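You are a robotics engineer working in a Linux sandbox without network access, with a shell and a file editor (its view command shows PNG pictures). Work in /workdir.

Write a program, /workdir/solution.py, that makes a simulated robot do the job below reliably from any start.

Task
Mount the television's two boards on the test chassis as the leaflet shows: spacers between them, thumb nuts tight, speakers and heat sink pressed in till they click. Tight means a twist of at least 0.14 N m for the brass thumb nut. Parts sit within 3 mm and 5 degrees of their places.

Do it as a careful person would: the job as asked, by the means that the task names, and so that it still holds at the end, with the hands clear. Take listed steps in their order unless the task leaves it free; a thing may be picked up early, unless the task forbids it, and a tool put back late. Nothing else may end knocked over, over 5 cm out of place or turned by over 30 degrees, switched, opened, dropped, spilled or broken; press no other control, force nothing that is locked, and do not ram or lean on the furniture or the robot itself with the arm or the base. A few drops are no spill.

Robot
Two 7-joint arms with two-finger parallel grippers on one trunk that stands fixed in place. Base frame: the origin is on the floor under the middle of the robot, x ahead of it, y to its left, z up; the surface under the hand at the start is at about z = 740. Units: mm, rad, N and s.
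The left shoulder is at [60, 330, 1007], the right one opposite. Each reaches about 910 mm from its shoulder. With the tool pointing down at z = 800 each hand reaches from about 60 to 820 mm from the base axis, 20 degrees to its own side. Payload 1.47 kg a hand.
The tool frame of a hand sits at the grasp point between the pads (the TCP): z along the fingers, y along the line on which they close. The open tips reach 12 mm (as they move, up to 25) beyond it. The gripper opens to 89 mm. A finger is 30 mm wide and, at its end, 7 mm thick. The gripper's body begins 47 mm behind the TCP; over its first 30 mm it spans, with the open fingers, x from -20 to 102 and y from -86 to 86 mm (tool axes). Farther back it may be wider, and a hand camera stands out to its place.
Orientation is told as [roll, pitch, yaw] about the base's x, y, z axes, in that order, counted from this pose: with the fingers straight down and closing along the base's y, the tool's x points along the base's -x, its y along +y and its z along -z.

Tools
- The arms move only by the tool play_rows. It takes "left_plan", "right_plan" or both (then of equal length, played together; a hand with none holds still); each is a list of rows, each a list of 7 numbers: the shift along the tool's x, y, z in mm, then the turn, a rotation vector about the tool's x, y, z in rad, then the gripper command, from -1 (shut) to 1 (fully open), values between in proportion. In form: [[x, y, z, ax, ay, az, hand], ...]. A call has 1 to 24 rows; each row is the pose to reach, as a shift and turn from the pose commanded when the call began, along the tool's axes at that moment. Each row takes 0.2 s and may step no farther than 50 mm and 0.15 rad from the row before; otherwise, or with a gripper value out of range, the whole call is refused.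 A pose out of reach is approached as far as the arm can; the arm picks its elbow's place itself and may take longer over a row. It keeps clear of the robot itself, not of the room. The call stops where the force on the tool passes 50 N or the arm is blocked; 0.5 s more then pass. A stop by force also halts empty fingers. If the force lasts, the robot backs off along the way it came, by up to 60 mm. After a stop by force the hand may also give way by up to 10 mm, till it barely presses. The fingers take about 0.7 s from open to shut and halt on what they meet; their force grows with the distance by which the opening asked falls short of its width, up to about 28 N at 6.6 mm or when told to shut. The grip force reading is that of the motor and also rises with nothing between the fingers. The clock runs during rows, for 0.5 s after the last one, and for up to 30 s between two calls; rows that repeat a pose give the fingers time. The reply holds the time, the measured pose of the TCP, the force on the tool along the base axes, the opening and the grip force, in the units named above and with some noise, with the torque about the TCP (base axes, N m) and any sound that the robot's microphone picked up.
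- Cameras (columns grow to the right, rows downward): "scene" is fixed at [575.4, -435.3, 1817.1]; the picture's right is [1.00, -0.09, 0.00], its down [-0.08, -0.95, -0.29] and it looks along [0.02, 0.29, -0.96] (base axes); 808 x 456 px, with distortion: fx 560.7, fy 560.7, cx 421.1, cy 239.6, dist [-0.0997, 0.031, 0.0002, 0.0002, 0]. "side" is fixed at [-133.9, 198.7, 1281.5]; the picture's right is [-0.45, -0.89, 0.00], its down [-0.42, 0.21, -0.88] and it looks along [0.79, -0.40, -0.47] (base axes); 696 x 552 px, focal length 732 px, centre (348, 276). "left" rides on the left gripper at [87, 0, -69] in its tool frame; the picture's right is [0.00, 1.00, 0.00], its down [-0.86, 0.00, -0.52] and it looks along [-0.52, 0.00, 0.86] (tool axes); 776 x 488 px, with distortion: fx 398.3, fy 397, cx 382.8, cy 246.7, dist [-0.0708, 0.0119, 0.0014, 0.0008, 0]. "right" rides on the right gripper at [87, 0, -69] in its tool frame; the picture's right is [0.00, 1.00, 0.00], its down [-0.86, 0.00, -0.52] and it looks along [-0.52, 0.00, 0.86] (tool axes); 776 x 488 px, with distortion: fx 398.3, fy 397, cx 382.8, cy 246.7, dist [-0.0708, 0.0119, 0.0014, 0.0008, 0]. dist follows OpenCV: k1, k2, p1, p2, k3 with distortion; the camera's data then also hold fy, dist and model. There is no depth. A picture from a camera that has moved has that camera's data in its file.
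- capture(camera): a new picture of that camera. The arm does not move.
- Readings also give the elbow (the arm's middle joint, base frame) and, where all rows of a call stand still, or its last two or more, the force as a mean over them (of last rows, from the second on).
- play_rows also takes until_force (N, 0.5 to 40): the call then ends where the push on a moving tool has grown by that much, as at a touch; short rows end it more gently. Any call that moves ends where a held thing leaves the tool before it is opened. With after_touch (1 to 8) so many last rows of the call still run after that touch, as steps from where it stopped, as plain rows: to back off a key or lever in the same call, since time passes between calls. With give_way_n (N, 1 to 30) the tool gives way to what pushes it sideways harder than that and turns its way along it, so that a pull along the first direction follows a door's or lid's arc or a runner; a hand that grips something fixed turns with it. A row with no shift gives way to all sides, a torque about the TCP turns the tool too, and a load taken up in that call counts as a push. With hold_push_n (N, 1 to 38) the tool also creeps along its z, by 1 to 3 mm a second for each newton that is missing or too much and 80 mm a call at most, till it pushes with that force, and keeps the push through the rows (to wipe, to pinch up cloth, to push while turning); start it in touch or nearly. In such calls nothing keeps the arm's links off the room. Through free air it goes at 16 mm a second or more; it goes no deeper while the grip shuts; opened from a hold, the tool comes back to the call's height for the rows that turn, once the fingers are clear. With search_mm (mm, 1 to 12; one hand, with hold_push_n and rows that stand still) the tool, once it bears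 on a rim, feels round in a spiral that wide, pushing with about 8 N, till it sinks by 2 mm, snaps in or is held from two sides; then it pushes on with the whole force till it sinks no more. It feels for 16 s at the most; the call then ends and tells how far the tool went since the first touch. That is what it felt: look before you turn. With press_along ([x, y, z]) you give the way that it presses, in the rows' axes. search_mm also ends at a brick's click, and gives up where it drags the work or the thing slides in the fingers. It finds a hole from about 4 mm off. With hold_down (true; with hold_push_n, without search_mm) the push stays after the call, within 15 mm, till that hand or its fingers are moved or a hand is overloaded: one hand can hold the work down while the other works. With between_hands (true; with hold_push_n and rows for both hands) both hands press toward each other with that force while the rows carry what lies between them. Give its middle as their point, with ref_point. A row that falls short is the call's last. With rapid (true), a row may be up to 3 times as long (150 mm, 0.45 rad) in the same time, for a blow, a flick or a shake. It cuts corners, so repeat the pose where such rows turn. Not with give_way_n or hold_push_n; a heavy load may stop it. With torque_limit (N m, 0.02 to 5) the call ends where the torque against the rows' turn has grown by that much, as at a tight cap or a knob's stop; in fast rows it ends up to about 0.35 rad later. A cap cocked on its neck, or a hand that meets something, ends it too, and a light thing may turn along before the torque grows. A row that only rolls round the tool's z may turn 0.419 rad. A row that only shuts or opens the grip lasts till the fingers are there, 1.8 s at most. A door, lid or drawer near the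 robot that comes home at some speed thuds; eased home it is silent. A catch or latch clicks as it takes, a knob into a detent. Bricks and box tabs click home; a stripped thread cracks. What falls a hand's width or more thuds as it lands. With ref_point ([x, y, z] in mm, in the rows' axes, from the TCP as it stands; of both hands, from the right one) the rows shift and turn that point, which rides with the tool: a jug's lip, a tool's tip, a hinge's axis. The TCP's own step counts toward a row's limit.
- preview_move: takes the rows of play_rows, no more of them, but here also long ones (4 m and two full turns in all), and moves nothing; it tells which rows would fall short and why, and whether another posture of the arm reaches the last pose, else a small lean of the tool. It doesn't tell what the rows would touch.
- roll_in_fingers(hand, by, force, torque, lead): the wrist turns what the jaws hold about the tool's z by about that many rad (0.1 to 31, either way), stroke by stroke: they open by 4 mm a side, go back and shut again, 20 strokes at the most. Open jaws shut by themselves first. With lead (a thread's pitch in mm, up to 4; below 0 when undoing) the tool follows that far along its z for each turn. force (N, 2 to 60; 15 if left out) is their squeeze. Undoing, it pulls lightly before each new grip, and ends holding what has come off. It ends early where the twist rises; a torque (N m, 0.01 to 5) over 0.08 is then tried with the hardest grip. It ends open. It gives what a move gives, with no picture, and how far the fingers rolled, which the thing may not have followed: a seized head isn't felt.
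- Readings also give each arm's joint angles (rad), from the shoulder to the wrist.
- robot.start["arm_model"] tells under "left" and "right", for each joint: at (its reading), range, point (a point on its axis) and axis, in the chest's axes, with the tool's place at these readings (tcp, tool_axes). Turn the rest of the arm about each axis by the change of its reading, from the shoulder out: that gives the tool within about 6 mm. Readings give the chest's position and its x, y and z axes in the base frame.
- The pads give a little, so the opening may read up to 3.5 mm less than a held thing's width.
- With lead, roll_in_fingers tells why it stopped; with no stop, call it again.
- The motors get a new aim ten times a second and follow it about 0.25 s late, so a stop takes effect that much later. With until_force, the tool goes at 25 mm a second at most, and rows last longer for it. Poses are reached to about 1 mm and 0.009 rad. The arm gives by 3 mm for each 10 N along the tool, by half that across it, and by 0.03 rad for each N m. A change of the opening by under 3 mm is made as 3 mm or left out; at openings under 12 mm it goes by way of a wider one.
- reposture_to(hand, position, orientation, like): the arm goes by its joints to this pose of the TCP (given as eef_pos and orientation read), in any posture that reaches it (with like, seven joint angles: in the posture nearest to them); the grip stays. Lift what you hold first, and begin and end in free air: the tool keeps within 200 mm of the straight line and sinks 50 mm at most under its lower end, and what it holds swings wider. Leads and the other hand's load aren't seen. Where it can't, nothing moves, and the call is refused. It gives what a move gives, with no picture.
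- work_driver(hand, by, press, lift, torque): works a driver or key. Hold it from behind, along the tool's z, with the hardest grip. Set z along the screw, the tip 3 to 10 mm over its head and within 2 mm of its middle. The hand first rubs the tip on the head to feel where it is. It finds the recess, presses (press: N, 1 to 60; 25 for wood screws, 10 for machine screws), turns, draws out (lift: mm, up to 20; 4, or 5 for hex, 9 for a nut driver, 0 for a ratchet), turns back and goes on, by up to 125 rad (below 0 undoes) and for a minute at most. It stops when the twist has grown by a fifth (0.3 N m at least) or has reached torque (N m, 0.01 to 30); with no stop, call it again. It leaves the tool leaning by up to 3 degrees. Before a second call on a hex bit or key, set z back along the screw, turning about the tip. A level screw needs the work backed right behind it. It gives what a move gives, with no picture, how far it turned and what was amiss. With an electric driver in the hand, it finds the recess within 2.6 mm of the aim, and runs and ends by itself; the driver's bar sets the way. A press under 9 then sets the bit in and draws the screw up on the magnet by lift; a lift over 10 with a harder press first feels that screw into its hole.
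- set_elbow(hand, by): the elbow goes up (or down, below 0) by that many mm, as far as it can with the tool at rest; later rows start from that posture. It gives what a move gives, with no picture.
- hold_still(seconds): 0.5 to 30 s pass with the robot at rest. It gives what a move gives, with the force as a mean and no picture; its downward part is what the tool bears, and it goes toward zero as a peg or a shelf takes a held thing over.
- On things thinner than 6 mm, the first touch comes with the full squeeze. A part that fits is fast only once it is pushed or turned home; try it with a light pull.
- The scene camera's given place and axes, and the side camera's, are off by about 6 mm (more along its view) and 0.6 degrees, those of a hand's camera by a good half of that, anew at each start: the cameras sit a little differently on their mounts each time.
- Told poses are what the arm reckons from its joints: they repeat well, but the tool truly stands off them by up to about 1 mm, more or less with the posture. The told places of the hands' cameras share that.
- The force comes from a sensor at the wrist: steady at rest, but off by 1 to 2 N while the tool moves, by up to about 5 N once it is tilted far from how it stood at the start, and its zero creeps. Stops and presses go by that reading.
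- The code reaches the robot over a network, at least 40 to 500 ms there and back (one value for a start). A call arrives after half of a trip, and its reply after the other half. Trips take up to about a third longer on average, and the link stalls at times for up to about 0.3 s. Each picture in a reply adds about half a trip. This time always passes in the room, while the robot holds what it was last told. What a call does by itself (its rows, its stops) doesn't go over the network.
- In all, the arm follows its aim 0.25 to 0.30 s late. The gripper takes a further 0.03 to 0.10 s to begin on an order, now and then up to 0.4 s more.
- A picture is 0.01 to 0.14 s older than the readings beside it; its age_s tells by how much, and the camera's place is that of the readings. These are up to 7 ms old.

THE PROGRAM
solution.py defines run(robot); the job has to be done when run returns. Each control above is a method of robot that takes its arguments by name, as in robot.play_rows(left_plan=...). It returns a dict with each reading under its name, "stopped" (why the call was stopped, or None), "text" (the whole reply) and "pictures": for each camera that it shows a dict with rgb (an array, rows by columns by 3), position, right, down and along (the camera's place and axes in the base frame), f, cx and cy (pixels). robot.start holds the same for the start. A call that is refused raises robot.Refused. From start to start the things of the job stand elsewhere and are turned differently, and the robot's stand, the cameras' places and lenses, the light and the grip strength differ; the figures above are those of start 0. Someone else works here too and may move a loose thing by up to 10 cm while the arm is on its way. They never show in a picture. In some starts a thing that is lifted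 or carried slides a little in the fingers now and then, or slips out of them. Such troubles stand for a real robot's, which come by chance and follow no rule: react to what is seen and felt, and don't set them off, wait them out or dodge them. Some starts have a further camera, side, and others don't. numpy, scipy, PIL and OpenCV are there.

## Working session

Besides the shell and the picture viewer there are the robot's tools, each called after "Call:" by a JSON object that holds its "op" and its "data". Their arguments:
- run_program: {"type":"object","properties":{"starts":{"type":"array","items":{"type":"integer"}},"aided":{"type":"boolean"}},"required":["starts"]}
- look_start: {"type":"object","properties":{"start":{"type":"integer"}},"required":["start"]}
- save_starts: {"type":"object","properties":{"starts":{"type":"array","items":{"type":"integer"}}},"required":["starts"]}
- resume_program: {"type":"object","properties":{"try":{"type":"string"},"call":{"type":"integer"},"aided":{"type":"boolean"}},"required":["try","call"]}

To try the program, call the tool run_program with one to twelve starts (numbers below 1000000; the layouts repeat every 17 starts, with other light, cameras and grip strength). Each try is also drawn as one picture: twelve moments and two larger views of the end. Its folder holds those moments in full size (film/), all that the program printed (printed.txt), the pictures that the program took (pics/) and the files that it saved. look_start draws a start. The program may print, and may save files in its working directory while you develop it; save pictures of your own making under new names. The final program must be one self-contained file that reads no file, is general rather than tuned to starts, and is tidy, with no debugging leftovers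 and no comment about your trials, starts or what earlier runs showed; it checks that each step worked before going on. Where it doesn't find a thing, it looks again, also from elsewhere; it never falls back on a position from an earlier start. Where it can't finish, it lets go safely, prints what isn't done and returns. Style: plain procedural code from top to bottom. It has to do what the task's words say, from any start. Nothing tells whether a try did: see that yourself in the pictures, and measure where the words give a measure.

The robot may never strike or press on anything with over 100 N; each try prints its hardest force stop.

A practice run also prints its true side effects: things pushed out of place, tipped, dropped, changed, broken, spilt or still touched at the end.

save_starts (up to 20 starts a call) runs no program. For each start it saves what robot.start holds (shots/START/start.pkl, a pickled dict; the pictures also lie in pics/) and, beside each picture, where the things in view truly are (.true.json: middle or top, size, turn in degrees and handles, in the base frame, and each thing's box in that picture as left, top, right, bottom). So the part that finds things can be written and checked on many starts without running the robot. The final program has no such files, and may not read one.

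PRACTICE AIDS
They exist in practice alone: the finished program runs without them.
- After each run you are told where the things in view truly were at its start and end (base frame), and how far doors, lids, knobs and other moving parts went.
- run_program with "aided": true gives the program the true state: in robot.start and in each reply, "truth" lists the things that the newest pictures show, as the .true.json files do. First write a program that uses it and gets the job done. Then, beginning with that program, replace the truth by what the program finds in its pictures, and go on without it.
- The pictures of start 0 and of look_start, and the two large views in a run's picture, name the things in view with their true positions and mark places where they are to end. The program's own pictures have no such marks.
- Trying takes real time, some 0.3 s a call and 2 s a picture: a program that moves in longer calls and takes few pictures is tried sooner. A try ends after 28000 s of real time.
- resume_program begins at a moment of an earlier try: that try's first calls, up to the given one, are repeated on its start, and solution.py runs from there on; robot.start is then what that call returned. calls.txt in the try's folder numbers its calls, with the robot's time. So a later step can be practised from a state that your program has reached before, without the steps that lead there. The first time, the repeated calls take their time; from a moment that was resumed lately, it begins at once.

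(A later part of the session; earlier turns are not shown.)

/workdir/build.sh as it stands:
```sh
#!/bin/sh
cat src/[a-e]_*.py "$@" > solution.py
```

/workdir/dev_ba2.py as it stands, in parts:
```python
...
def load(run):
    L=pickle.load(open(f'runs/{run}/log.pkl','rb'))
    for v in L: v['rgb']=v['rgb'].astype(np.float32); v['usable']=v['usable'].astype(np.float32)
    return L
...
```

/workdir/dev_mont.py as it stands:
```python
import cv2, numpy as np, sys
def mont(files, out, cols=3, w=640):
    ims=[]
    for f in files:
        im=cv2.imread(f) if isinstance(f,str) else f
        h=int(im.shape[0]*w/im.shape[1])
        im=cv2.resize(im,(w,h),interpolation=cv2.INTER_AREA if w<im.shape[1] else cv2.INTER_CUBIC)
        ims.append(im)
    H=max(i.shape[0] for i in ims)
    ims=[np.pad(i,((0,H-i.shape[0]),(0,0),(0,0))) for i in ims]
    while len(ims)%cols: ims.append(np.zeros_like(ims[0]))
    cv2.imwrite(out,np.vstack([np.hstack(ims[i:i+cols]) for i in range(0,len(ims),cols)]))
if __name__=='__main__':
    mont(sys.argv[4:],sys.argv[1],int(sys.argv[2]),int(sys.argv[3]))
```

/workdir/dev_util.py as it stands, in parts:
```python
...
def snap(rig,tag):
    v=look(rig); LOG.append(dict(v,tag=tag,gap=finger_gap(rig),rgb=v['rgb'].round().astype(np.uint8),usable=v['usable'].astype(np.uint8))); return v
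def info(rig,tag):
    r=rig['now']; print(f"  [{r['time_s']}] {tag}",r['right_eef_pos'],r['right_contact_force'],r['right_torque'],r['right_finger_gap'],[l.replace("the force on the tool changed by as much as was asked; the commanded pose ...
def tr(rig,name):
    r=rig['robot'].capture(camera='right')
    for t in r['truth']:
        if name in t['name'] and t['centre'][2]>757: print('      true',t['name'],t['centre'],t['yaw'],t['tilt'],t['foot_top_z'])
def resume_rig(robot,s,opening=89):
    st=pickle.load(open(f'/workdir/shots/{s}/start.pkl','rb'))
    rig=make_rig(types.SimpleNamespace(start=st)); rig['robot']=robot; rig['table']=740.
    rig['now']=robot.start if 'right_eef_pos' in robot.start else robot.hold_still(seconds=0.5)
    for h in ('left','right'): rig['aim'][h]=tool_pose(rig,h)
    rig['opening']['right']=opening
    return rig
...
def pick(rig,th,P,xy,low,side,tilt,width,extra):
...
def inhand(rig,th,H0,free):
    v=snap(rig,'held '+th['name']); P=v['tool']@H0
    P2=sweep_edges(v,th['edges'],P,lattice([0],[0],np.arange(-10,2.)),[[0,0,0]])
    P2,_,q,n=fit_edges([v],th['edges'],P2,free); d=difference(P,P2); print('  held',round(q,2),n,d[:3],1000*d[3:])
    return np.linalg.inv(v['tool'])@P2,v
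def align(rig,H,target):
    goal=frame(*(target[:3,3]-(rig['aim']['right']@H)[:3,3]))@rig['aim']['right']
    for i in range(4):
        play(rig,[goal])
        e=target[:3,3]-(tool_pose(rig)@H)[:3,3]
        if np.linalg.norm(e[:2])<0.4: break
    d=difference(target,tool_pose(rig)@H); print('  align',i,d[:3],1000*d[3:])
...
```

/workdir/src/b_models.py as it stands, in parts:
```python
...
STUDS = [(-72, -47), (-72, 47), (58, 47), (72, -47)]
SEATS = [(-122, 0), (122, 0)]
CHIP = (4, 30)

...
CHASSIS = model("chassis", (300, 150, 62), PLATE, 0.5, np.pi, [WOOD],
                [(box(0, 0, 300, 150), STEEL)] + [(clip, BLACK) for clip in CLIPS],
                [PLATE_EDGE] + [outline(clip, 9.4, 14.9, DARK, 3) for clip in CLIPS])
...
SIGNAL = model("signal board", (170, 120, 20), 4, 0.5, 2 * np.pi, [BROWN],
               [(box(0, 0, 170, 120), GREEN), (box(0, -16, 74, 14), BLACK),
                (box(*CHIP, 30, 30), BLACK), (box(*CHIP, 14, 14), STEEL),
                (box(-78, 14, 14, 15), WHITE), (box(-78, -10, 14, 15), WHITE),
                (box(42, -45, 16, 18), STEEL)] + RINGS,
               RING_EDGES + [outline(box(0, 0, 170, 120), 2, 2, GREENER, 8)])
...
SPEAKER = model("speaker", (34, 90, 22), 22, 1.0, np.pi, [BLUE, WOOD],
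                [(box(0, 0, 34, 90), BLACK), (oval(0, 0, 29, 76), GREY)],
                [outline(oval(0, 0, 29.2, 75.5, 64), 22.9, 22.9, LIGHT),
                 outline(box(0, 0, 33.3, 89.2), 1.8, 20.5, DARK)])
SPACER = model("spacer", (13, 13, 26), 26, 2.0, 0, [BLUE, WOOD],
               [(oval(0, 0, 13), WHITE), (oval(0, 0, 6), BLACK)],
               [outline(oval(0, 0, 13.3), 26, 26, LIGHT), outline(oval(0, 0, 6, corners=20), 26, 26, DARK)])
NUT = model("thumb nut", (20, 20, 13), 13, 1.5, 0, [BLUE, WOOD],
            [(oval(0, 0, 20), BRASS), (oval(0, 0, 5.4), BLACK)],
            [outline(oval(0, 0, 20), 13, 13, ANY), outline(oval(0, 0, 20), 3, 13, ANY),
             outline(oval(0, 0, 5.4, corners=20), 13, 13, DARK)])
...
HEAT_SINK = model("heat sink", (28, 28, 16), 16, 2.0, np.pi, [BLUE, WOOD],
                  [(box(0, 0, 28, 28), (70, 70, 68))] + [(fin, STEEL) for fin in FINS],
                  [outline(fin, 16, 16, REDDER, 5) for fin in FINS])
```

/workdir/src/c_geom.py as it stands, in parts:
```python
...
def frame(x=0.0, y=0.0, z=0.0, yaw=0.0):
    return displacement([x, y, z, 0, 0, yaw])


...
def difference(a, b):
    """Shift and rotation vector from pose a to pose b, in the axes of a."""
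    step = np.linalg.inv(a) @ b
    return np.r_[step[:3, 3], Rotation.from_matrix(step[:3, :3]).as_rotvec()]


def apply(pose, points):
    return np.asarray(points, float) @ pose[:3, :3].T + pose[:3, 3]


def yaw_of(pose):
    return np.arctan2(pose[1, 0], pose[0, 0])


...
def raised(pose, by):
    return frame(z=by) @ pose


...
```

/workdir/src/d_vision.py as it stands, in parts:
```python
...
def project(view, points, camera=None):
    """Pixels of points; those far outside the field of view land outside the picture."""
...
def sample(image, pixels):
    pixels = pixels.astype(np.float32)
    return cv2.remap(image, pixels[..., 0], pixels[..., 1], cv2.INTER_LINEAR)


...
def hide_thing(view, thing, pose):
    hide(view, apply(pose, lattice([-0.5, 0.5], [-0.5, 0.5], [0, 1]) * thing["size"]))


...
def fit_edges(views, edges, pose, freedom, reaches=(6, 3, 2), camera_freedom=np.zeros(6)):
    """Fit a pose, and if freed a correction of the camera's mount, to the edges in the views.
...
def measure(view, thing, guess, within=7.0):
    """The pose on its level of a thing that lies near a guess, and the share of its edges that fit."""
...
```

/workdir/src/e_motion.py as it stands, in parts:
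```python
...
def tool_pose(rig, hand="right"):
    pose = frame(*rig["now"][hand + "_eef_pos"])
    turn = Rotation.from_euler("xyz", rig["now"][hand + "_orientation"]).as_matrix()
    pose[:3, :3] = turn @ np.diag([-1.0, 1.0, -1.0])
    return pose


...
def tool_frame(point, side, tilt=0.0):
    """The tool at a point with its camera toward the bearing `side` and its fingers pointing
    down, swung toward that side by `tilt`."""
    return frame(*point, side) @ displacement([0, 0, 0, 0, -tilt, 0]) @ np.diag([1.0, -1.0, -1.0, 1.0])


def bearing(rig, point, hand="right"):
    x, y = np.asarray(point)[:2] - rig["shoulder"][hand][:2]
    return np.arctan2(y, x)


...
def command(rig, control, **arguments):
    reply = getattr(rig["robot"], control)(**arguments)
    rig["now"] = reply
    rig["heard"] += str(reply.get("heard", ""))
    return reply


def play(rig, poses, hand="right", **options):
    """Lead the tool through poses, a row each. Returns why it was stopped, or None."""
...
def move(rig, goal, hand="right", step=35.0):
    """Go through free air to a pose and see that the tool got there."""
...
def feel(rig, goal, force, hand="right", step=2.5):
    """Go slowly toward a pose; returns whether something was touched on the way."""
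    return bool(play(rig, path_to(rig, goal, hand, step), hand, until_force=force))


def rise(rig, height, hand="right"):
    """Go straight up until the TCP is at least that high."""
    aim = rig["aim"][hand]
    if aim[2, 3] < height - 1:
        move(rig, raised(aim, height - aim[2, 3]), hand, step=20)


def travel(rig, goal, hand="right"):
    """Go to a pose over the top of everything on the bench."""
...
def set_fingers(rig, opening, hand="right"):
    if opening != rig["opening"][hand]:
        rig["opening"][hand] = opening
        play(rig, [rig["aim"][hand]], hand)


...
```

Call:
{"op": "resume_program", "data": {"try": "010_start12", "call": 10, "aided": true}}

```text
start 12: the program ran to its end; ended at 94 s after 56 calls; force stops 0; side effects: tv nut0 is still touched; picture: runs/017_start12/film.png
truly, at the start (base frame, mm): steel test chassis middle [482.0, -163.0, 771.0], turned -90.0 degrees; orange television supply board middle [362.0, -495.0, 771.0], turned -91.0 degrees; green television signal board middle [508.0, -497.0, 770.0], turned -91.0 degrees; white nylon spacer middle [460.0, 123.0, 761.0], turned -91.0 degrees; white nylon spacer middle [458.0, 31.0, 761.0], turned -91.0 degrees; white nylon spacer middle [410.0, 124.0, 761.0], turned -91.0 degrees; white nylon spacer middle [408.0, 32.0, 761.0], turned -91.0 degrees; brass thumb nut middle [409.0, 78.0, 754.0], turned -91.0 degrees; brass thumb nut middle [357.0, 125.0, 754.0], turned -91.0 degrees; brass thumb nut middle [356.0, 79.0, 754.0], turned -91.0 degrees; brass thumb nut middle [374.0, 15.0, 754.0], turned -70.0 degrees; finned heat sink middle [459.0, 77.0, 756.0], turned -91.0 degrees; black oblong speaker middle [542.0, 110.0, 759.0], turned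 -91.0 degrees; black oblong speaker middle [540.0, 40.0, 759.0], turned -91.0 degrees; pegged parts board middle [459.0, 77.0, 748.0], turned -91.0 degrees; white spinner cap middle [595.0, -264.0, 1378.0], turned -90.0 degrees
truly, at the end (base frame, mm): steel test chassis middle [479.0, -162.0, 771.0], turned -89.0 degrees; orange television supply board middle [362.0, -495.0, 771.0], turned -91.0 degrees; green television signal board middle [508.0, -497.0, 770.0], turned -91.0 degrees; white nylon spacer middle [460.0, 123.0, 761.0], turned -91.0 degrees; white nylon spacer middle [458.0, 31.0, 761.0], turned -91.0 degrees; white nylon spacer middle [410.0, 124.0, 761.0], turned -91.0 degrees; white nylon spacer middle [408.0, 32.0, 761.0], turned -91.0 degrees; brass thumb nut middle [432.0, -92.0, 809.0], turned -179.0 degrees; brass thumb nut middle [357.0, 125.0, 754.0], turned -91.0 degrees; brass thumb nut middle [356.0, 79.0, 754.0], turned -91.0 degrees; brass thumb nut middle [374.0, 15.0, 754.0], turned -70.0 degrees; finned heat sink middle [459.0, 77.0, 756.0], turned -91.0 degrees; black oblong speaker middle [542.0, 110.0, 759.0], turned -91.0 degrees; black oblong speaker middle [540.0, 40.0, 759.0], turned -91.0 degrees; pegged parts board middle [459.0, 77.0, 748.0], turned -91.0 degrees; television leaflet middle [737.0, -287.0, 873.0], turned -87.0 degrees
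thumb nut 0.9880952380952381 [-0.81 -0.32  0.    0.    0.    0.  ]
  [30.0] shut [407.7, 77.8, 777.4] [0.1, 0.1, 0.1] [-0.02, 0.02, 0.01] 19.5 [] []
  shut 1.0 [-0.09 -0.16  0.    0.    0.    0.  ]
[-0.67  0.93 29.55]
  held 1.0 58 [-0.71  0.05 -0.77] [-0. -0.  0.]
[-1.37  0.87 30.32]
chassis [-0.76  0.1   0.52 -0.   -0.    0.  ] 0.9052924791086351 325
  align 0 [-0.05 -0.39 -0.27] [   -1.26     4.58 -2061.11]
peck 0 0 False [-0.3   0.27 -9.46] [0.6, -0.1, -0.3]
peck 0.7 0 True [ -0.21  -0.36 -10.37] [0.9, -0.7, 0.3]
peck -0.7 0 True [0.32 0.8  0.14] [0.0, -0.1, 0.8]
peck 0 0.7 True [-1.01  0.4   0.34] [0.2, -0.1, 0.2]
peck 0 -0.7 True [ 1.1  -0.31  0.13] [0.1, -0.4, 0.0]
peck 1.4 0 True [-1.04 -1.1   0.33] [0.1, -0.2, -0.1]
peck -1.4 0 True [0.45 1.05 0.04] [0.4, -0.4, 0.5]
peck 0 1.4 True [-1.16  1.15  0.24] [0.3, -0.1, 0.0]
peck 0 -1.4 True [ 1.02 -1.45 -0.28] [-0.5, 0.0, 0.6]
  [79.5] touch [432.1, -90.8, 832.2] [0.2, -0.3, 0.8] [0.01, 0.01, 0.01] 19.5 ['stopped in row 5 (right hand): TOUCH'] []
      true brass thumb nut [433.0, -91.0, 809.0] 61.0 7 [801.0, 816.0]
  [81.1] preload [432.0, -90.8, 832.1] [0.3, -0.3, 3.3] [0.01, 0.01, 0.01] 19.5 [] []
  [83.0] turn 0 [433.5, -90.9, 832.1] [0.3, -2.1, 6.0] [-0.04, 0.01, 0.02] 19.5 [] []
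  [84.9] turn 1 [433.9, -90.5, 832.0] [0.6, -1.1, 6.8] [-0.05, -0.01, 0.02] 19.5 [] []
  [86.8] turn 2 [433.6, -90.9, 831.7] [0.7, -1.4, 6.8] [-0.01, -0.01, 0.0] 19.5 [] []
  [88.7] turn 3 [434.3, -91.7, 831.4] [0.5, -1.5, 9.1] [-0.02, 0.02, 0.01] 19.5 [] []
  [90.6] turn 4 [433.3, -91.9, 831.7] [1.8, -1.0, 8.8] [-0.01, -0.02, 0.02] 19.5 [] []
      true brass thumb nut [434.0, -92.0, 809.0] -179.0 3 [801.0, 816.0]
  [93.5] pull [431.0, -92.1, 831.6] [0.4, -1.1, 2.7] [-0.01, -0.02, 0.01] 19.5 [] []
```

```bash
cd /workdir
cat > dev_p.py <<'EOF'
def run_(robot):
    rig=resume_rig(robot,12,28)
    C,corr=pickle.load(open('/workdir/v/cal12.pkl','rb')); rig['correction']=corr
    u=yaw_of(C); stud=STUDS[0]
    for xy in ((409,78),(356,79),(357,125)):
        try:
            H=pick(rig,NUT,frame(*xy,748,u+np.pi/2),(0,0),3,0,0,20,12); print(H[:3,3])
            S=C@frame(*stud,62); side=bearing(rig,S[:3,3])+2.1
            travel(rig,tool_frame(apply(S,[0,0,5+29]),side)); break
        except Trouble as e: print(e); info(rig,'lost')
    H2,v=inhand(rig,NUT,H,[.5,.5,0.2,0,0,0]); print(H2[:3,3])
    hide_thing(v,NUT,v['tool']@H)
    C2,_,q,n=fit_edges([v],CHASSIS['edges'],C,[2,2,1,.002,.002,.005]); print('chassis',difference(C,C2),q,n)
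    S=C2@frame(*stud,62)
    align(rig,H,raised(S,2)@frame(1.0,0.7)); snap(rig,'above')
    A=rig['aim']['right']
    t=feel(rig,raised(A,-8),3,step=.6); info(rig,'touch'); print(t,difference(S,tool_pose(rig)@H)[:3]); tr(rig,'nut')
    if t:
        play(rig,[rig['aim']['right']]*3,hold_push_n=4,search_mm=3); info(rig,'search'); print(difference(S,tool_pose(rig)@H)[:3]); tr(rig,'nut'); tr(rig,'chassis')
        rig['aim']['right']=tool_pose(rig)
    t=feel(rig,raised(rig['aim']['right'],-25),4,step=1.0); info(rig,'down'); print(t,difference(S,tool_pose(rig)@H)[:3]); tr(rig,'nut')
    if difference(S,tool_pose(rig)@H)[2]>-5: return
    set_fingers(rig,28); tr(rig,'nut'); snap(rig,'open')
    for by in (6.28,6.28,12.56):
        r=command(rig,'roll_in_fingers',hand='right',by=by,force=15,torque=0.2,lead=1.0); info(rig,'roll'); print(r['right_orientation'],r['right_joint angles'],r['fingers rolled']); tr(rig,'nut'); tr(rig,'chassis'); snap(rig,'rolled')
EOF
./build.sh dev_util.py dev_p.py
```

```text
(no output)
```

Call:
{"op": "resume_program", "data": {"try": "010_start12", "call": 10, "aided": true}}

```text
start 12: the program ran to its end; ended at 147 s after 36 calls; force stops 0; side effects: none; picture: runs/018_start12/film.png
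truly, at the start (base frame, mm): steel test chassis middle [482.0, -163.0, 771.0], turned -90.0 degrees; orange television supply board middle [362.0, -495.0, 771.0], turned -91.0 degrees; green television signal board middle [508.0, -497.0, 770.0], turned -91.0 degrees; white nylon spacer middle [460.0, 123.0, 761.0], turned -91.0 degrees; white nylon spacer middle [458.0, 31.0, 761.0], turned -91.0 degrees; white nylon spacer middle [410.0, 124.0, 761.0], turned -91.0 degrees; white nylon spacer middle [408.0, 32.0, 761.0], turned -91.0 degrees; brass thumb nut middle [409.0, 78.0, 754.0], turned -91.0 degrees; brass thumb nut middle [357.0, 125.0, 754.0], turned -91.0 degrees; brass thumb nut middle [356.0, 79.0, 754.0], turned -91.0 degrees; brass thumb nut middle [374.0, 15.0, 754.0], turned -70.0 degrees; finned heat sink middle [459.0, 77.0, 756.0], turned -91.0 degrees; black oblong speaker middle [542.0, 110.0, 759.0], turned -91.0 degrees; black oblong speaker middle [540.0, 40.0, 759.0], turned -91.0 degrees; pegged parts board middle [459.0, 77.0, 748.0], turned -91.0 degrees; white spinner cap middle [595.0, -264.0, 1378.0], turned -90.0 degrees
truly, at the end (base frame, mm): steel test chassis middle [479.0, -164.0, 771.0], turned -88.0 degrees; orange television supply board middle [362.0, -495.0, 771.0], turned -91.0 degrees; green television signal board middle [508.0, -497.0, 770.0], turned -91.0 degrees; white nylon spacer middle [460.0, 123.0, 761.0], turned -91.0 degrees; white nylon spacer middle [458.0, 31.0, 761.0], turned -91.0 degrees; white nylon spacer middle [410.0, 124.0, 761.0], turned -91.0 degrees; white nylon spacer middle [408.0, 32.0, 761.0], turned -91.0 degrees; brass thumb nut middle [430.0, -93.0, 795.0], turned 61.0 degrees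; brass thumb nut middle [357.0, 125.0, 754.0], turned -91.0 degrees; brass thumb nut middle [356.0, 79.0, 754.0], turned -91.0 degrees; brass thumb nut middle [374.0, 15.0, 754.0], turned -70.0 degrees; finned heat sink middle [459.0, 77.0, 756.0], turned -91.0 degrees; black oblong speaker middle [542.0, 110.0, 759.0], turned -91.0 degrees; black oblong speaker middle [540.0, 40.0, 759.0], turned -91.0 degrees; pegged parts board middle [459.0, 77.0, 748.0], turned -91.0 degrees; television leaflet middle [737.0, -287.0, 873.0], turned -87.0 degrees
thumb nut 0.9880952380952381 [-0.83 -0.41  0.    0.    0.    0.  ]
  [28.5] shut [407.8, 77.6, 775.6] [0.1, -0.2, 0.1] [0.03, 0.01, 0.0] 19.5 [] []
  shut 1.0 [ 0.14 -0.13  0.    0.    0.    0.  ]
[-0.65  0.96 27.7 ]
  held 1.0 58 [-0.74  0.06 -0.78] [-0.  0.  0.]
[-1.39  0.91 28.48]
chassis [-0.78  0.03  0.37 -0.   -0.    0.  ] 0.8763736263736264 319
  align 0 [ 0.04 -0.19 -0.28] [    2.98     4.67 -2051.17]
  [44.2] touch [433.0, -91.6, 824.8] [-0.1, 2.5, 0.7] [0.08, -0.01, 0.0] 19.5 [] []
False [ 0.64  0.89 -5.27]
      true brass thumb nut [434.0, -92.0, 803.0] 61.0 1 [797.0, 810.0]
  [46.3] down [432.2, -91.7, 819.6] [-0.7, 1.6, -1.1] [0.01, 0.04, 0.0] 19.5 ['stopped in row 5 (right hand): TOUCH'] []
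True [  0.71  -0.02 -10.48]
      true brass thumb nut [433.0, -92.0, 798.0] 61.0 0 [792.0, 805.0]
      true brass thumb nut [433.0, -92.0, 798.0] 61.0 0 [792.0, 805.0]
  [67.5] roll [432.5, -92.1, 820.0] [0.0, -0.2, -0.1] [0.03, -0.02, 0.01] 29.5 ['fingers rolled: 6.283', 'strokes: 3'] ['fingers rolled', 'strokes']
[0.007, 0.002, 2.669] [1.082, 0.171, -0.513, 2.328, 0.126, 0.674, 0.951] 6.283
      true brass thumb nut [433.0, -92.0, 797.0] 61.0 0 [791.0, 804.0]
      true steel test chassis [481.0, -163.0, 771.0] -89.0 0 [740.0, 802.0]
  [96.0] roll [431.7, -92.5, 818.9] [-0.1, 0.0, 0.2] [-0.01, -0.02, 0.01] 29.5 ['fingers rolled: 6.283', 'strokes: 4'] ['fingers rolled', 'strokes']
[0.01, 0.005, 2.673] [1.171, 0.18, -0.599, 2.33, 0.147, 0.674, 0.93] 6.283
      true brass thumb nut [432.0, -93.0, 797.0] 61.0 0 [790.0, 803.0]
      true steel test chassis [480.0, -164.0, 771.0] -89.0 0 [740.0, 802.0]
  [146.3] roll [429.1, -92.9, 816.6] [0.2, -0.5, 0.0] [0.06, 0.01, 0.01] 29.5 ['fingers rolled: 12.566', 'strokes: 6'] ['fingers rolled', 'strokes']
[0.02, 0.01, 2.679] [1.173, 0.182, -0.595, 2.335, 0.134, 0.672, 0.942] 12.566
      true brass thumb nut [430.0, -93.0, 795.0] 61.0 0 [788.0, 801.0]
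      true steel test chassis [479.0, -164.0, 771.0] -88.0 0 [740.0, 802.0]
```

```bash
cd /workdir
cat dev_ba2.py | head -20; python3 - <<'EOF'
import pickle,cv2,numpy as np
L=pickle.load(open('/workdir/runs/010_start12/log.pkl','rb'))
for i,v in enumerate(L): print(i,v['tag'],v['tool'][:3,3].round())
EOF
```

```text
from dev_geo import *
def load(run):
    L=pickle.load(open(f'runs/{run}/log.pkl','rb'))
    for v in L: v['rgb']=v['rgb'].astype(np.float32); v['usable']=v['usable'].astype(np.float32)
    return L
def ba(build,g0,items,prior=(.5,.5,.4),names=None):
    """items: (view,pose); per-view offsets are free within the prior"""
    n=len(g0); x=np.r_[g0,np.zeros(4*len(items))]
    for reach in (5,3,2,2):
        E=build(x[:n]); M=[]
        for i,(v,P) in enumerate(items):
            Pi=P@frame(*x[n+4*i:n+4*i+4]); allp,_,_=edge_points(v,E,Pi,v['camera'])
            u=dict(v); p,px,ac,f=find_edges(v,E,Pi,v['camera'],reach)
            idx=np.array([np.argmin(np.linalg.norm(allp-q,axis=1)) for q in p]); M.append((idx[f],px[f],ac[f]))
        def res(x):
            E=build(x[:n]); r=[]
            for i,((v,P),(idx,px,ac)) in enumerate(zip(items,M)):
                Pi=P@frame(*x[n+4*i:n+4*i+4])
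                r.append(np.sum((edge_points(v,E,Pi,v['camera'])[1][idx]-px)*ac,1))
            return np.r_[np.concatenate(r),(x[n:].reshape(-1,4)/[*prior,.02]).ravel()*0.5]
0 cal [ 483. -162.  911.]
1 cal [ 484. -163.  910.]
2 cal [ 484. -163.  910.]
3 cal [ 513. -102.  910.]
4 cal [ 513. -223.  910.]
5 hover speaker [542. 111. 835.]
6 shut speaker [547. 111. 779.]
7 held speaker [481. -38. 804.]
8 hover speaker [541.  41. 834.]
9 shut speaker [546.  41. 780.]
10 held speaker [ 484. -284.  804.]
11 chassis [ 502. -162.  910.]
12 hover supply board [ 353. -495.  849.]
13 shut supply board [ 354. -494.  794.]
14 held supply board [ 473. -162.  852.]
15 seated [ 473. -161.  791.]
16 chassis [ 502. -163.  910.]
17 hover spacer [461. 123. 839.]
18 shut spacer [462. 123. 785.]
19 held spacer [434. -93. 854.]
20 hover spacer [459.  32. 840.]
21 shut spacer [459.  31. 785.]
22 held spacer [527. -92. 853.]
23 hover spacer [411. 124. 839.]
24 shut spacer [411. 124. 784.]
25 held spacer [ 530. -222.  854.]
26 hover spacer [409.  32. 839.]
27 shut spacer [409.  32. 784.]
28 held spacer [ 435. -237.  853.]
29 chassis [ 502. -162.  910.]
30 hover signal board [ 493. -476.  849.]
31 shut signal board [ 492. -476.  794.]
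32 held signal board [ 467. -142.  851.]
33 seated [ 465. -143.  819.]
34 chassis [ 502. -161.  910.]
35 hover thumb nut [409.  79. 833.]
36 shut thumb nut [414.  79. 778.]
37 held thumb nut [435. -92. 847.]
38 nut [436. -91. 832.]
```

```bash
cd /workdir; python3 - <<'EOF'
from dev_ba2 import *
from dev_mont import mont
L=load('010_start12')
mont([L[i]['rgb'][...,::-1].astype(np.uint8) for i in (30,33,34,37)],'v/a.png',2,900)
EOF
```

```text
(no output)
```

View /workdir/v/a.png

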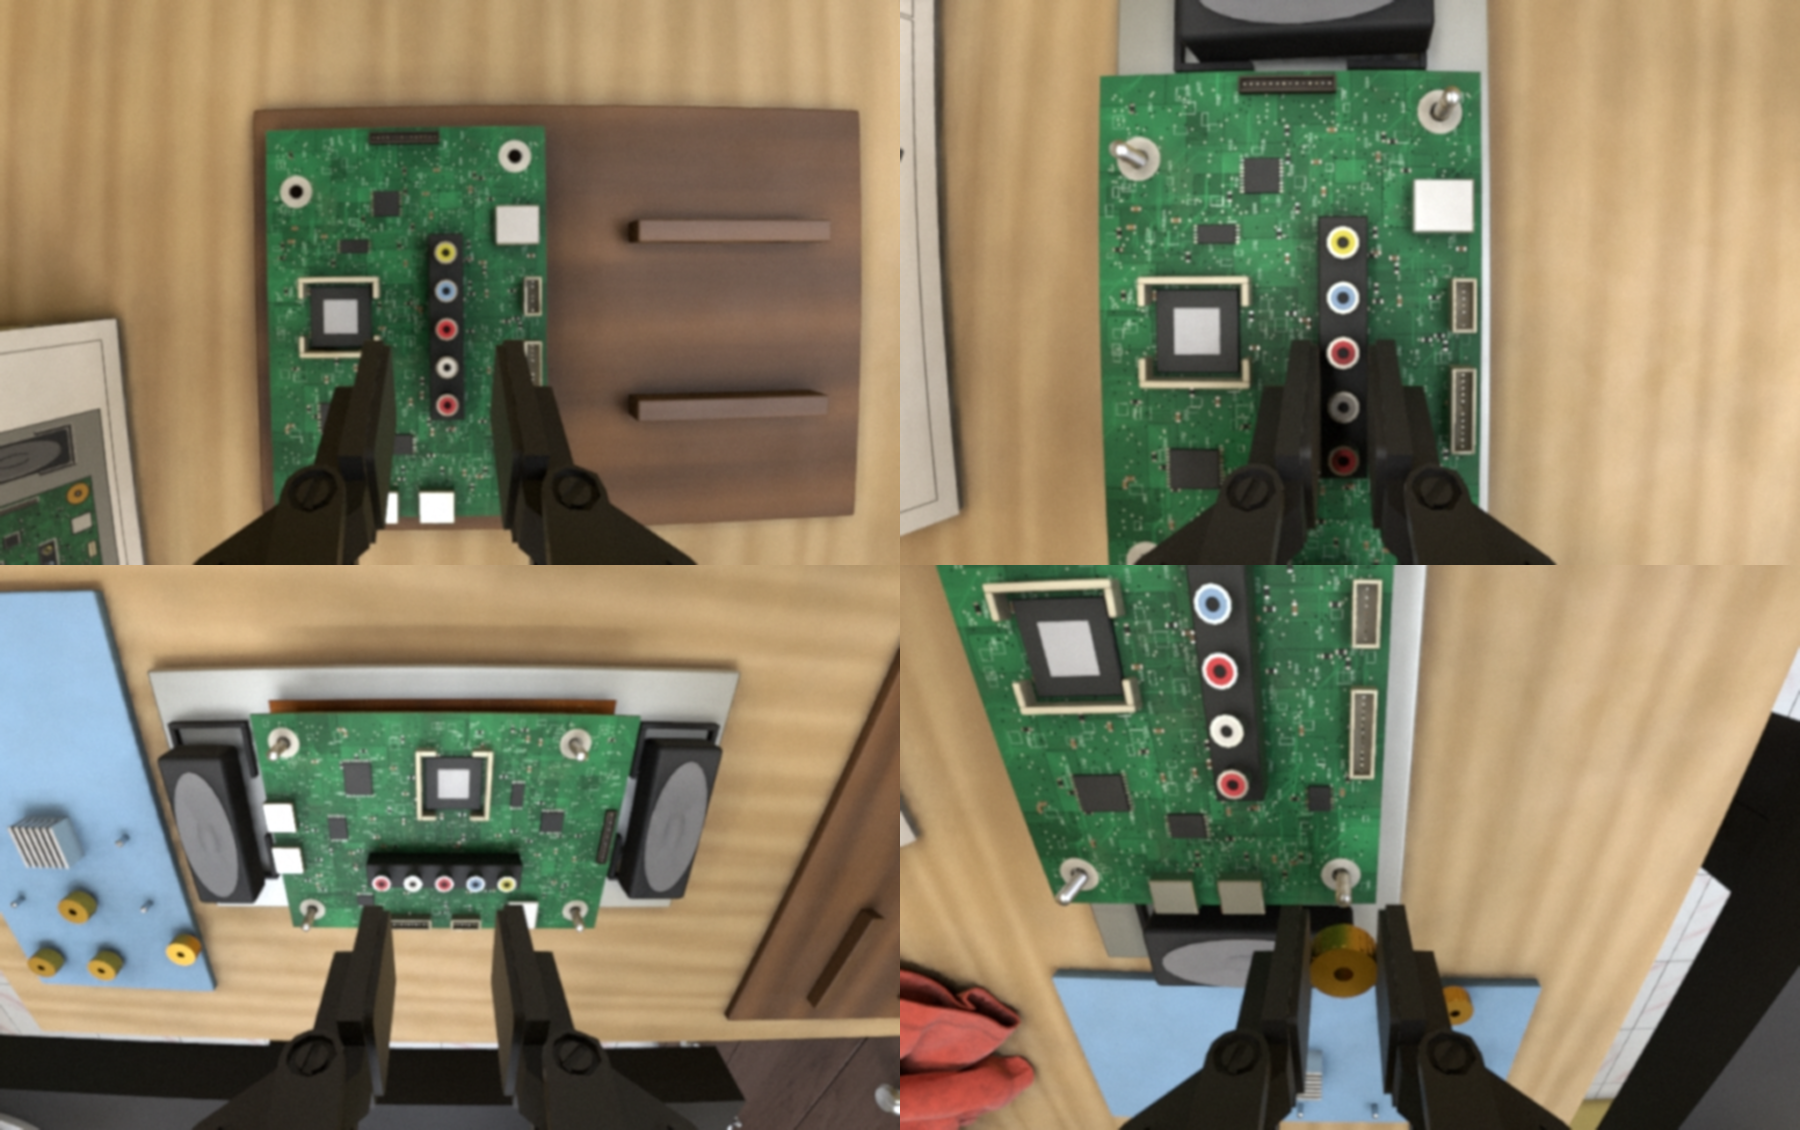

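```bash
cd /workdir; sed -n 20,45p dev_ba2.py; python3 - <<'EOF'
from dev_ba2 import *
from dev_mont import mont
L=load('010_start12')
sh=pickle.load(open('v/shots12.pkl','rb')); 
C,corr=pickle.load(open('v/cal12.pkl','rb'))
items=[]
for i,g in ((30,frame(508,-497,760,np.radians(-91))),(31,frame(508,-497,760,np.radians(-91))),(33,frame(482,-163,785,yaw_of(C))),(34,frame(482,-163,785,yaw_of(C))),(37,frame(482,-163,785,yaw_of(C))),(38,frame(482,-163,785,yaw_of(C)))):
    P,q=measure(L[i],SIGNAL,g); P,_,q,n=fit_edges([L[i]],SIGNAL['edges'],P,[2,2,2,.01,.01,.01]); print(i,q,n,P[:3,3]); items.append((L[i],P))
ims=[]
for v,P in items:
    row=[]
    for z in (2,8,14):
        s=4; xs=np.arange(-92*s,92*s)/s; ys=np.arange(64*s,-64*s,-1)/s
        g=np.dstack([*np.meshgrid(xs,ys),np.full((len(ys),len(xs)),z)])
        im=sample(v['rgb'],project(v,apply(P,g)))[...,::-1].astype(np.uint8).copy()
        row.append(im)
    ims.append(row)
out=[((ims[0][k].astype(int)+ims[3][k]+ims[4][k])//3).astype(np.uint8) for k in range(3)]
def heights(x,y,w,d):
    res=[]
    for z in np.arange(2,24,.5):
        g=np.dstack([*np.meshgrid(np.arange(x-w/2,x+w/2,.25),np.arange(y-d/2,y+d/2,.25))]); g=np.dstack([g,np.full(g.shape[:2],z)])
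        I=[]
        for v,P in items:
            px=project(v,apply(P,g))
            if sample(v['usable'],px).mean()>.95:
                a=sample(v['rgb'],px).sum(-1); I.append(((a-a.mean())/a.std()).ravel())
        if len(I)>1: c=np.corrcoef(I); res.append(((c.sum()-len(I))/(len(I)**2-len(I)),z,len(I)))
    return sorted(res)[::-1][:3]
for n,b in (('can',(42,-45,22,24)),('con',(-78,-10,18,20)),('con2',(-78,14,18,20)),('chip',(4,30,18,18)),('brL',(-12,30,6,40)),('brR',(20,30,6,40)),('hdr',(80,0,10,40))): print(n,heights(*b))
mont(out,'v/a.png',2,736)
EOF
```

```text
            return np.r_[np.concatenate(r),(x[n:].reshape(-1,4)/[*prior,.02]).ravel()*0.5]
        r=least_squares(res,x,loss='cauchy',f_scale=.4,max_nfev=20); x=r.x
    print(dict(zip(names,x[:n].round(2))),np.median(np.abs(r.fun)).round(3)); print(x[n:].reshape(-1,4).T.round(2))
    return x
def rect(W,D,lo,hi,w,nx=8,ny=20,inset=3):
    t=lambda n,L:(np.arange(n)+.5)/n*(L-2*inset)-(L/2-inset)
    return np.array([[a,s*D/2,lo,hi,0,s,*w] for s in(-1,1) for a in t(nx,W)]+[[s*W/2,a,lo,hi,s,0,*w] for s in(-1,1) for a in t(ny,D)])
if __name__=='__main__':
    V=[viewof(p) for p in pickle.load(open('v/shots12.pkl','rb'))]
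    A,B=load('010_start12'),load('011_start12')
    y=np.radians(-91.15); P1=frame(541.5,110.2,748,y); P2=frame(539.7,40.1,748,y)
    items=[(A[5],P1),(A[6],P1),(B[0],P1),(B[1],P1),(A[8],P2),(A[9],P2),(B[4],P2),(B[5],P2),(A[5],P2),(A[6],P2),(B[2],P2),(B[3],P2)]
    def build(g):
        a,b,h,W,D,top,foot=g
        return np.vstack([outline(oval(0,0,a,b,64),h,h,LIGHT,40),rect(W,D,foot,top,DARK)])
    x=ba(build,[29,76,22,34,90,19,0],items,names='a b h W D top foot'.split())
    from dev_mont import mont
    E=build(x[:7]); ims=[]
    for i in (1,9,10):
        v,P=items[i]; ims.append(overlay(v,E,P@frame(*x[7+4*i:11+4*i])))
    mont([ims[0][150:470,250:520],ims[1][150:470,480:750],ims[2][:320,:270]],'v/a.png',3,600)
30 0.95 114 [ 507.274 -496.845  760.84 ]
31 1.0 114 [ 508.192 -496.674  760.974]
33 0.9649122807017544 110 [ 481.411 -163.568  785.35 ]
34 0.9067357512953368 175 [ 482.784 -163.061  785.145]
37 0.9230769230769231 96 [ 481.845 -163.483  785.244]
38 0.9 90 [ 481.71  -163.4    785.193]
can [(np.float64(0.9939183395846213), np.float64(6.5), 3), (np.float64(0.9938759285998066), np.float64(6.0), 3), (np.float64(0.9937819412982497), np.float64(7.0), 3)]
con [(np.float64(0.9211457562381286), np.float64(7.5), 3), (np.float64(0.9175362974014781), np.float64(7.0), 3), (np.float64(0.9128489069932305), np.float64(8.0), 3)]
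con2 [(np.float64(0.8538157798337993), np.float64(7.0), 3), (np.float64(0.8504522114542947), np.float64(7.5), 3), (np.float64(0.838837307496228), np.float64(6.5), 3)]
chip [(np.float64(0.9915201971093789), np.float64(4.0), 6), (np.float64(0.9867295129928576), np.float64(4.5), 6), (np.float64(0.9860328150398163), np.float64(3.5), 6)]
brL [(np.float64(0.9335469231811657), np.float64(7.5), 5), (np.float64(0.9331490202061479), np.float64(8.0), 5), (np.float64(0.919232738888131), np.float64(7.0), 5)]
brR [(np.float64(0.9634620534731042), np.float64(8.0), 6), (np.float64(0.9607163539280587), np.float64(7.5), 6), (np.float64(0.9562676349918857), np.float64(8.5), 6)]
hdr [(np.float64(0.8871183047148872), np.float64(2.0), 4), (np.float64(0.8641075432289145), np.float64(2.5), 4), (np.float64(0.8199038477194396), np.float64(3.0), 4)]
```

View /workdir/v/a.png

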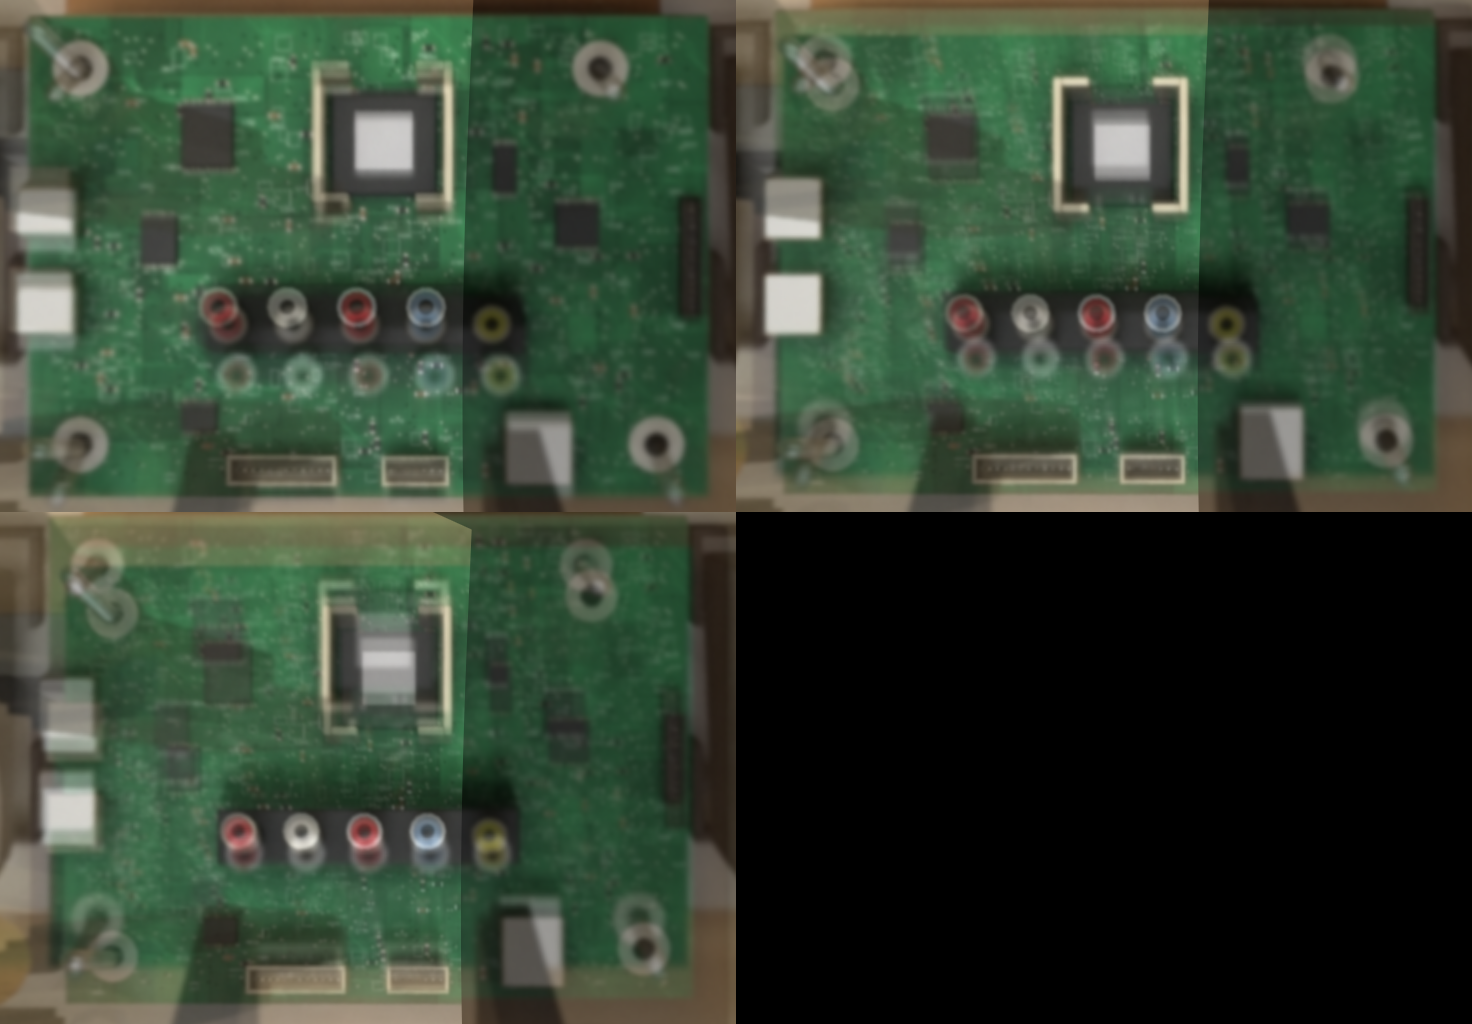

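```bash
cd /workdir
sed -i 's/^CHIP = (4, 30)/CHIP = (4, 28)/' src/b_models.py
cat > dev_p.py <<'EOF'
def run_(robot):
    rig=resume_rig(robot,12,28)
    C,corr=pickle.load(open('/workdir/v/cal12.pkl','rb')); rig['correction']=corr
    u=yaw_of(C)
    def one(th,P,low,side,tilt,width,S,off,push,deep):
        nonlocal C
        H=pick(rig,th,P,(0,0),low,side,tilt,width,12); print(H[:3,3])
        travel(rig,raised(C@S,8)@np.linalg.inv(H))
        H,v=inhand(rig,th,H,[.01,.01,2,0,0,0]); print(H[:3,3])
        hide_thing(v,th,v['tool']@H)
        C,_,q,n=fit_edges([v],CHASSIS['edges'],C,[2,2,.3,0,0,.005]); print('chassis',C[:3,3],q,n)
        S=C@S
        align(rig,H,raised(S,2)@frame(*off))
        t=feel(rig,raised(rig['aim']['right'],-6),3,step=.6); info(rig,'touch'); print(t,difference(S,tool_pose(rig)@H)[:3]); tr(rig,th['name'])
        if t:
            down=list(map(float,rig['aim']['right'][:3,:3].T@[0,0,-1.]))
            play(rig,[rig['aim']['right']]*3,hold_push_n=push,search_mm=4,press_along=down); info(rig,'search'); print(difference(S,tool_pose(rig)@H)[:3]); tr(rig,th['name']); tr(rig,'chassis')
            rig['aim']['right']=tool_pose(rig)
        snap(rig,'searched')
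        set_fingers(rig,width+10); tr(rig,th['name']); rise(rig,865)
    for args in ((NUT,frame(409,78,748,u+np.pi/2),4,0,0,20,frame(*STUDS[0],62,np.pi/2),(1.5,1.5),4,10),
                 (SPACER,frame(458,31,748,u+np.pi/2),12,0,0,13,frame(*STUDS[1],62,np.pi/2),(-2,1.5),4,10),
                 (SPEAKER,frame(540,40,748,u),7,np.pi/2,.44,34,frame(*SEATS[1],15),(-2,1.5),6,10)):
        try: one(*args)
        except Trouble as e: print(e); info(rig,'lost')
    H=pick(rig,HEAT_SINK,frame(459,77,748,u),(0,0),6,np.pi/2,0,28,12); print(H[:3,3])
    G=frame(508,-497,760,np.radians(-91))
    travel(rig,G@frame(*CHIP,25)@np.linalg.inv(H))
    H,v=inhand(rig,HEAT_SINK,H,[.01,.01,2,0,0,.02]); print(H[:3,3])
    hide_thing(v,HEAT_SINK,v['tool']@H)
    G,q=measure(v,SIGNAL,G); print(q)
    S=G@frame(*CHIP,8)
    move(rig,raised(S,3)@np.linalg.inv(H),step=10); align(rig,H,raised(S,2))
    t=feel(rig,raised(rig['aim']['right'],-10),3,step=.6); info(rig,'touch'); print(t,difference(S,tool_pose(rig)@H)[:3]); tr(rig,'sink')
    for f in (10,16,22):
        t=feel(rig,raised(rig['aim']['right'],-12),f,step=.7); info(rig,f'press {f}'); print(t,difference(S,tool_pose(rig)@H)[:3]); tr(rig,'sink')
        if rig['heard']: break
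    set_fingers(rig,40); rise(rig,865); snap(rig,'end'); tr(rig,'sink')
EOF
./build.sh dev_util.py dev_p.py
```

```text
(no output)
```

Call:
{"op": "resume_program", "data": {"try": "010_start12", "call": 10, "aided": true}}

```text
start 12: the program ran to its end; ended at 159 s after 106 calls; force stops 0; side effects: none; picture: runs/019_start12/film.png
truly, at the start (base frame, mm): steel test chassis middle [482.0, -163.0, 771.0], turned -90.0 degrees; orange television supply board middle [362.0, -495.0, 771.0], turned -91.0 degrees; green television signal board middle [508.0, -497.0, 770.0], turned -91.0 degrees; white nylon spacer middle [460.0, 123.0, 761.0], turned -91.0 degrees; white nylon spacer middle [458.0, 31.0, 761.0], turned -91.0 degrees; white nylon spacer middle [410.0, 124.0, 761.0], turned -91.0 degrees; white nylon spacer middle [408.0, 32.0, 761.0], turned -91.0 degrees; brass thumb nut middle [409.0, 78.0, 754.0], turned -91.0 degrees; brass thumb nut middle [357.0, 125.0, 754.0], turned -91.0 degrees; brass thumb nut middle [356.0, 79.0, 754.0], turned -91.0 degrees; brass thumb nut middle [374.0, 15.0, 754.0], turned -70.0 degrees; finned heat sink middle [459.0, 77.0, 756.0], turned -91.0 degrees; black oblong speaker middle [542.0, 110.0, 759.0], turned -91.0 degrees; black oblong speaker middle [540.0, 40.0, 759.0], turned -91.0 degrees; pegged parts board middle [459.0, 77.0, 748.0], turned -91.0 degrees; white spinner cap middle [595.0, -264.0, 1378.0], turned -90.0 degrees
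truly, at the end (base frame, mm): steel test chassis middle [481.0, -162.0, 771.0], turned -90.0 degrees; orange television supply board middle [362.0, -495.0, 771.0], turned -91.0 degrees; green television signal board middle [511.0, -498.0, 770.0], turned -91.0 degrees; white nylon spacer middle [460.0, 123.0, 761.0], turned -91.0 degrees; white nylon spacer middle [528.0, -90.0, 770.0], turned -91.0 degrees; white nylon spacer middle [410.0, 124.0, 761.0], turned -91.0 degrees; white nylon spacer middle [408.0, 32.0, 761.0], turned -91.0 degrees; brass thumb nut middle [434.0, -91.0, 798.0], turned -91.0 degrees; brass thumb nut middle [357.0, 125.0, 754.0], turned -91.0 degrees; brass thumb nut middle [356.0, 79.0, 754.0], turned -91.0 degrees; brass thumb nut middle [374.0, 15.0, 754.0], turned -70.0 degrees; finned heat sink middle [538.0, -501.0, 775.0], turned -90.0 degrees; black oblong speaker middle [542.0, 110.0, 759.0], turned -91.0 degrees; black oblong speaker middle [482.0, -284.0, 761.0], turned -90.0 degrees; ribbed board rest middle [435.0, -496.0, 750.0], turned -91.0 degrees; television leaflet middle [737.0, -287.0, 873.0], turned -87.0 degrees
 held 0.93 92 [-0.   -0.   -0.35] [0. 0. 0.]
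[-6.54  0.89 36.46]
chassis [ 480.01 -161.89  739.74] 0.9166666666666666 66
  align 0 [-0.14  0.03 -0.2 ] [0.07 1.03 1.76]
  [100.8] touch [473.5, -280.5, 790.9] [0.2, -0.2, -0.3] [0.03, 0.02, 0.03] 34.0 ['stopped in row 5 (right hand): TOUCH'] []
True [-2.54  1.53  0.4 ]
      true black oblong speaker [542.0, 110.0, 759.0] -91.0 0 [748.0, 770.0]
      true black oblong speaker [485.0, -281.0, 766.0] -89.0 0 [755.0, 777.0]
  [107.6] search [470.9, -282.9, 785.6] [0.3, -0.4, 1.9] [0.01, 0.02, 0.02] 34.0 ['the right tool went since the first touch: [-3.5, -1.7, -5.0]', 'stopped in row 3 (right hand): it sank and bears again, or is held from two sides; the commanded pose is now the measured one'] ['the right tool went since the first touch']
[ 0.19 -1.21 -4.92]
      true black oblong speaker [542.0, 110.0, 759.0] -91.0 0 [748.0, 770.0]
      true black oblong speaker [482.0, -284.0, 761.0] -90.0 1 [750.0, 773.0]
      true steel test chassis [481.0, -162.0, 771.0] -90.0 0 [740.0, 802.0]
      true black oblong speaker [542.0, 110.0, 759.0] -91.0 0 [748.0, 770.0]
      true black oblong speaker [482.0, -284.0, 761.0] -90.0 0 [750.0, 772.0]
heat sink 1.0 [ 0.34 -0.69  0.    0.    0.   -0.03]
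  [125.0] shut [458.4, 77.2, 777.9] [0.2, 0.1, 0.1] [-0.01, 0.02, 0.0] 28.0 [] []
  shut 0.7575757575757576 [-0.04 -0.2   0.    0.    0.   -0.03]
[-1.23  1.   30.15]
  held 0.79 52 [ 0.   -0.   -0.11] [-0.   -0.    9.42]
[-1.23  1.   30.26]
0.930635838150289
  align 3 [-0.37  0.31 -0.24] [-4.62 -5.74 -2.07]
  [142.5] touch [537.4, -498.9, 798.3] [0.3, -0.3, 0.6] [0.04, 0.02, 0.01] 28.0 ['stopped in row 7 (right hand): TOUCH'] []
True [-0.47  0.67  0.06]
      true finned heat sink [537.0, -500.0, 776.0] -90.0 1 [768.0, 784.0]
  [145.3] press 10 [537.9, -499.6, 798.2] [0.0, -0.4, 0.3] [0.04, 0.0, 0.01] 28.0 ['stopped in row 9 (right hand): TOUCH'] []
True [ 0.13  1.2  -0.05]
      true finned heat sink [538.0, -501.0, 776.0] -90.0 0 [768.0, 784.0]
  [148.9] press 16 [537.9, -499.7, 798.1] [0.0, -0.3, 0.2] [0.04, 0.0, 0.01] 28.0 ['stopped in row 13 (right hand): TOUCH'] []
True [ 0.23  1.2  -0.15]
      true finned heat sink [538.0, -501.0, 776.0] -90.0 0 [768.0, 784.0]
  [153.5] press 22 [538.5, -500.2, 795.7] [-5.0, 0.1, 20.4] [0.32, 0.15, 0.07] 28.8 [] []
False [ 0.51  2.01 -2.56]
      true finned heat sink [539.0, -501.0, 775.0] -90.0 5 [766.0, 784.0]
      true finned heat sink [538.0, -501.0, 775.0] -90.0 7 [765.0, 784.0]
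```

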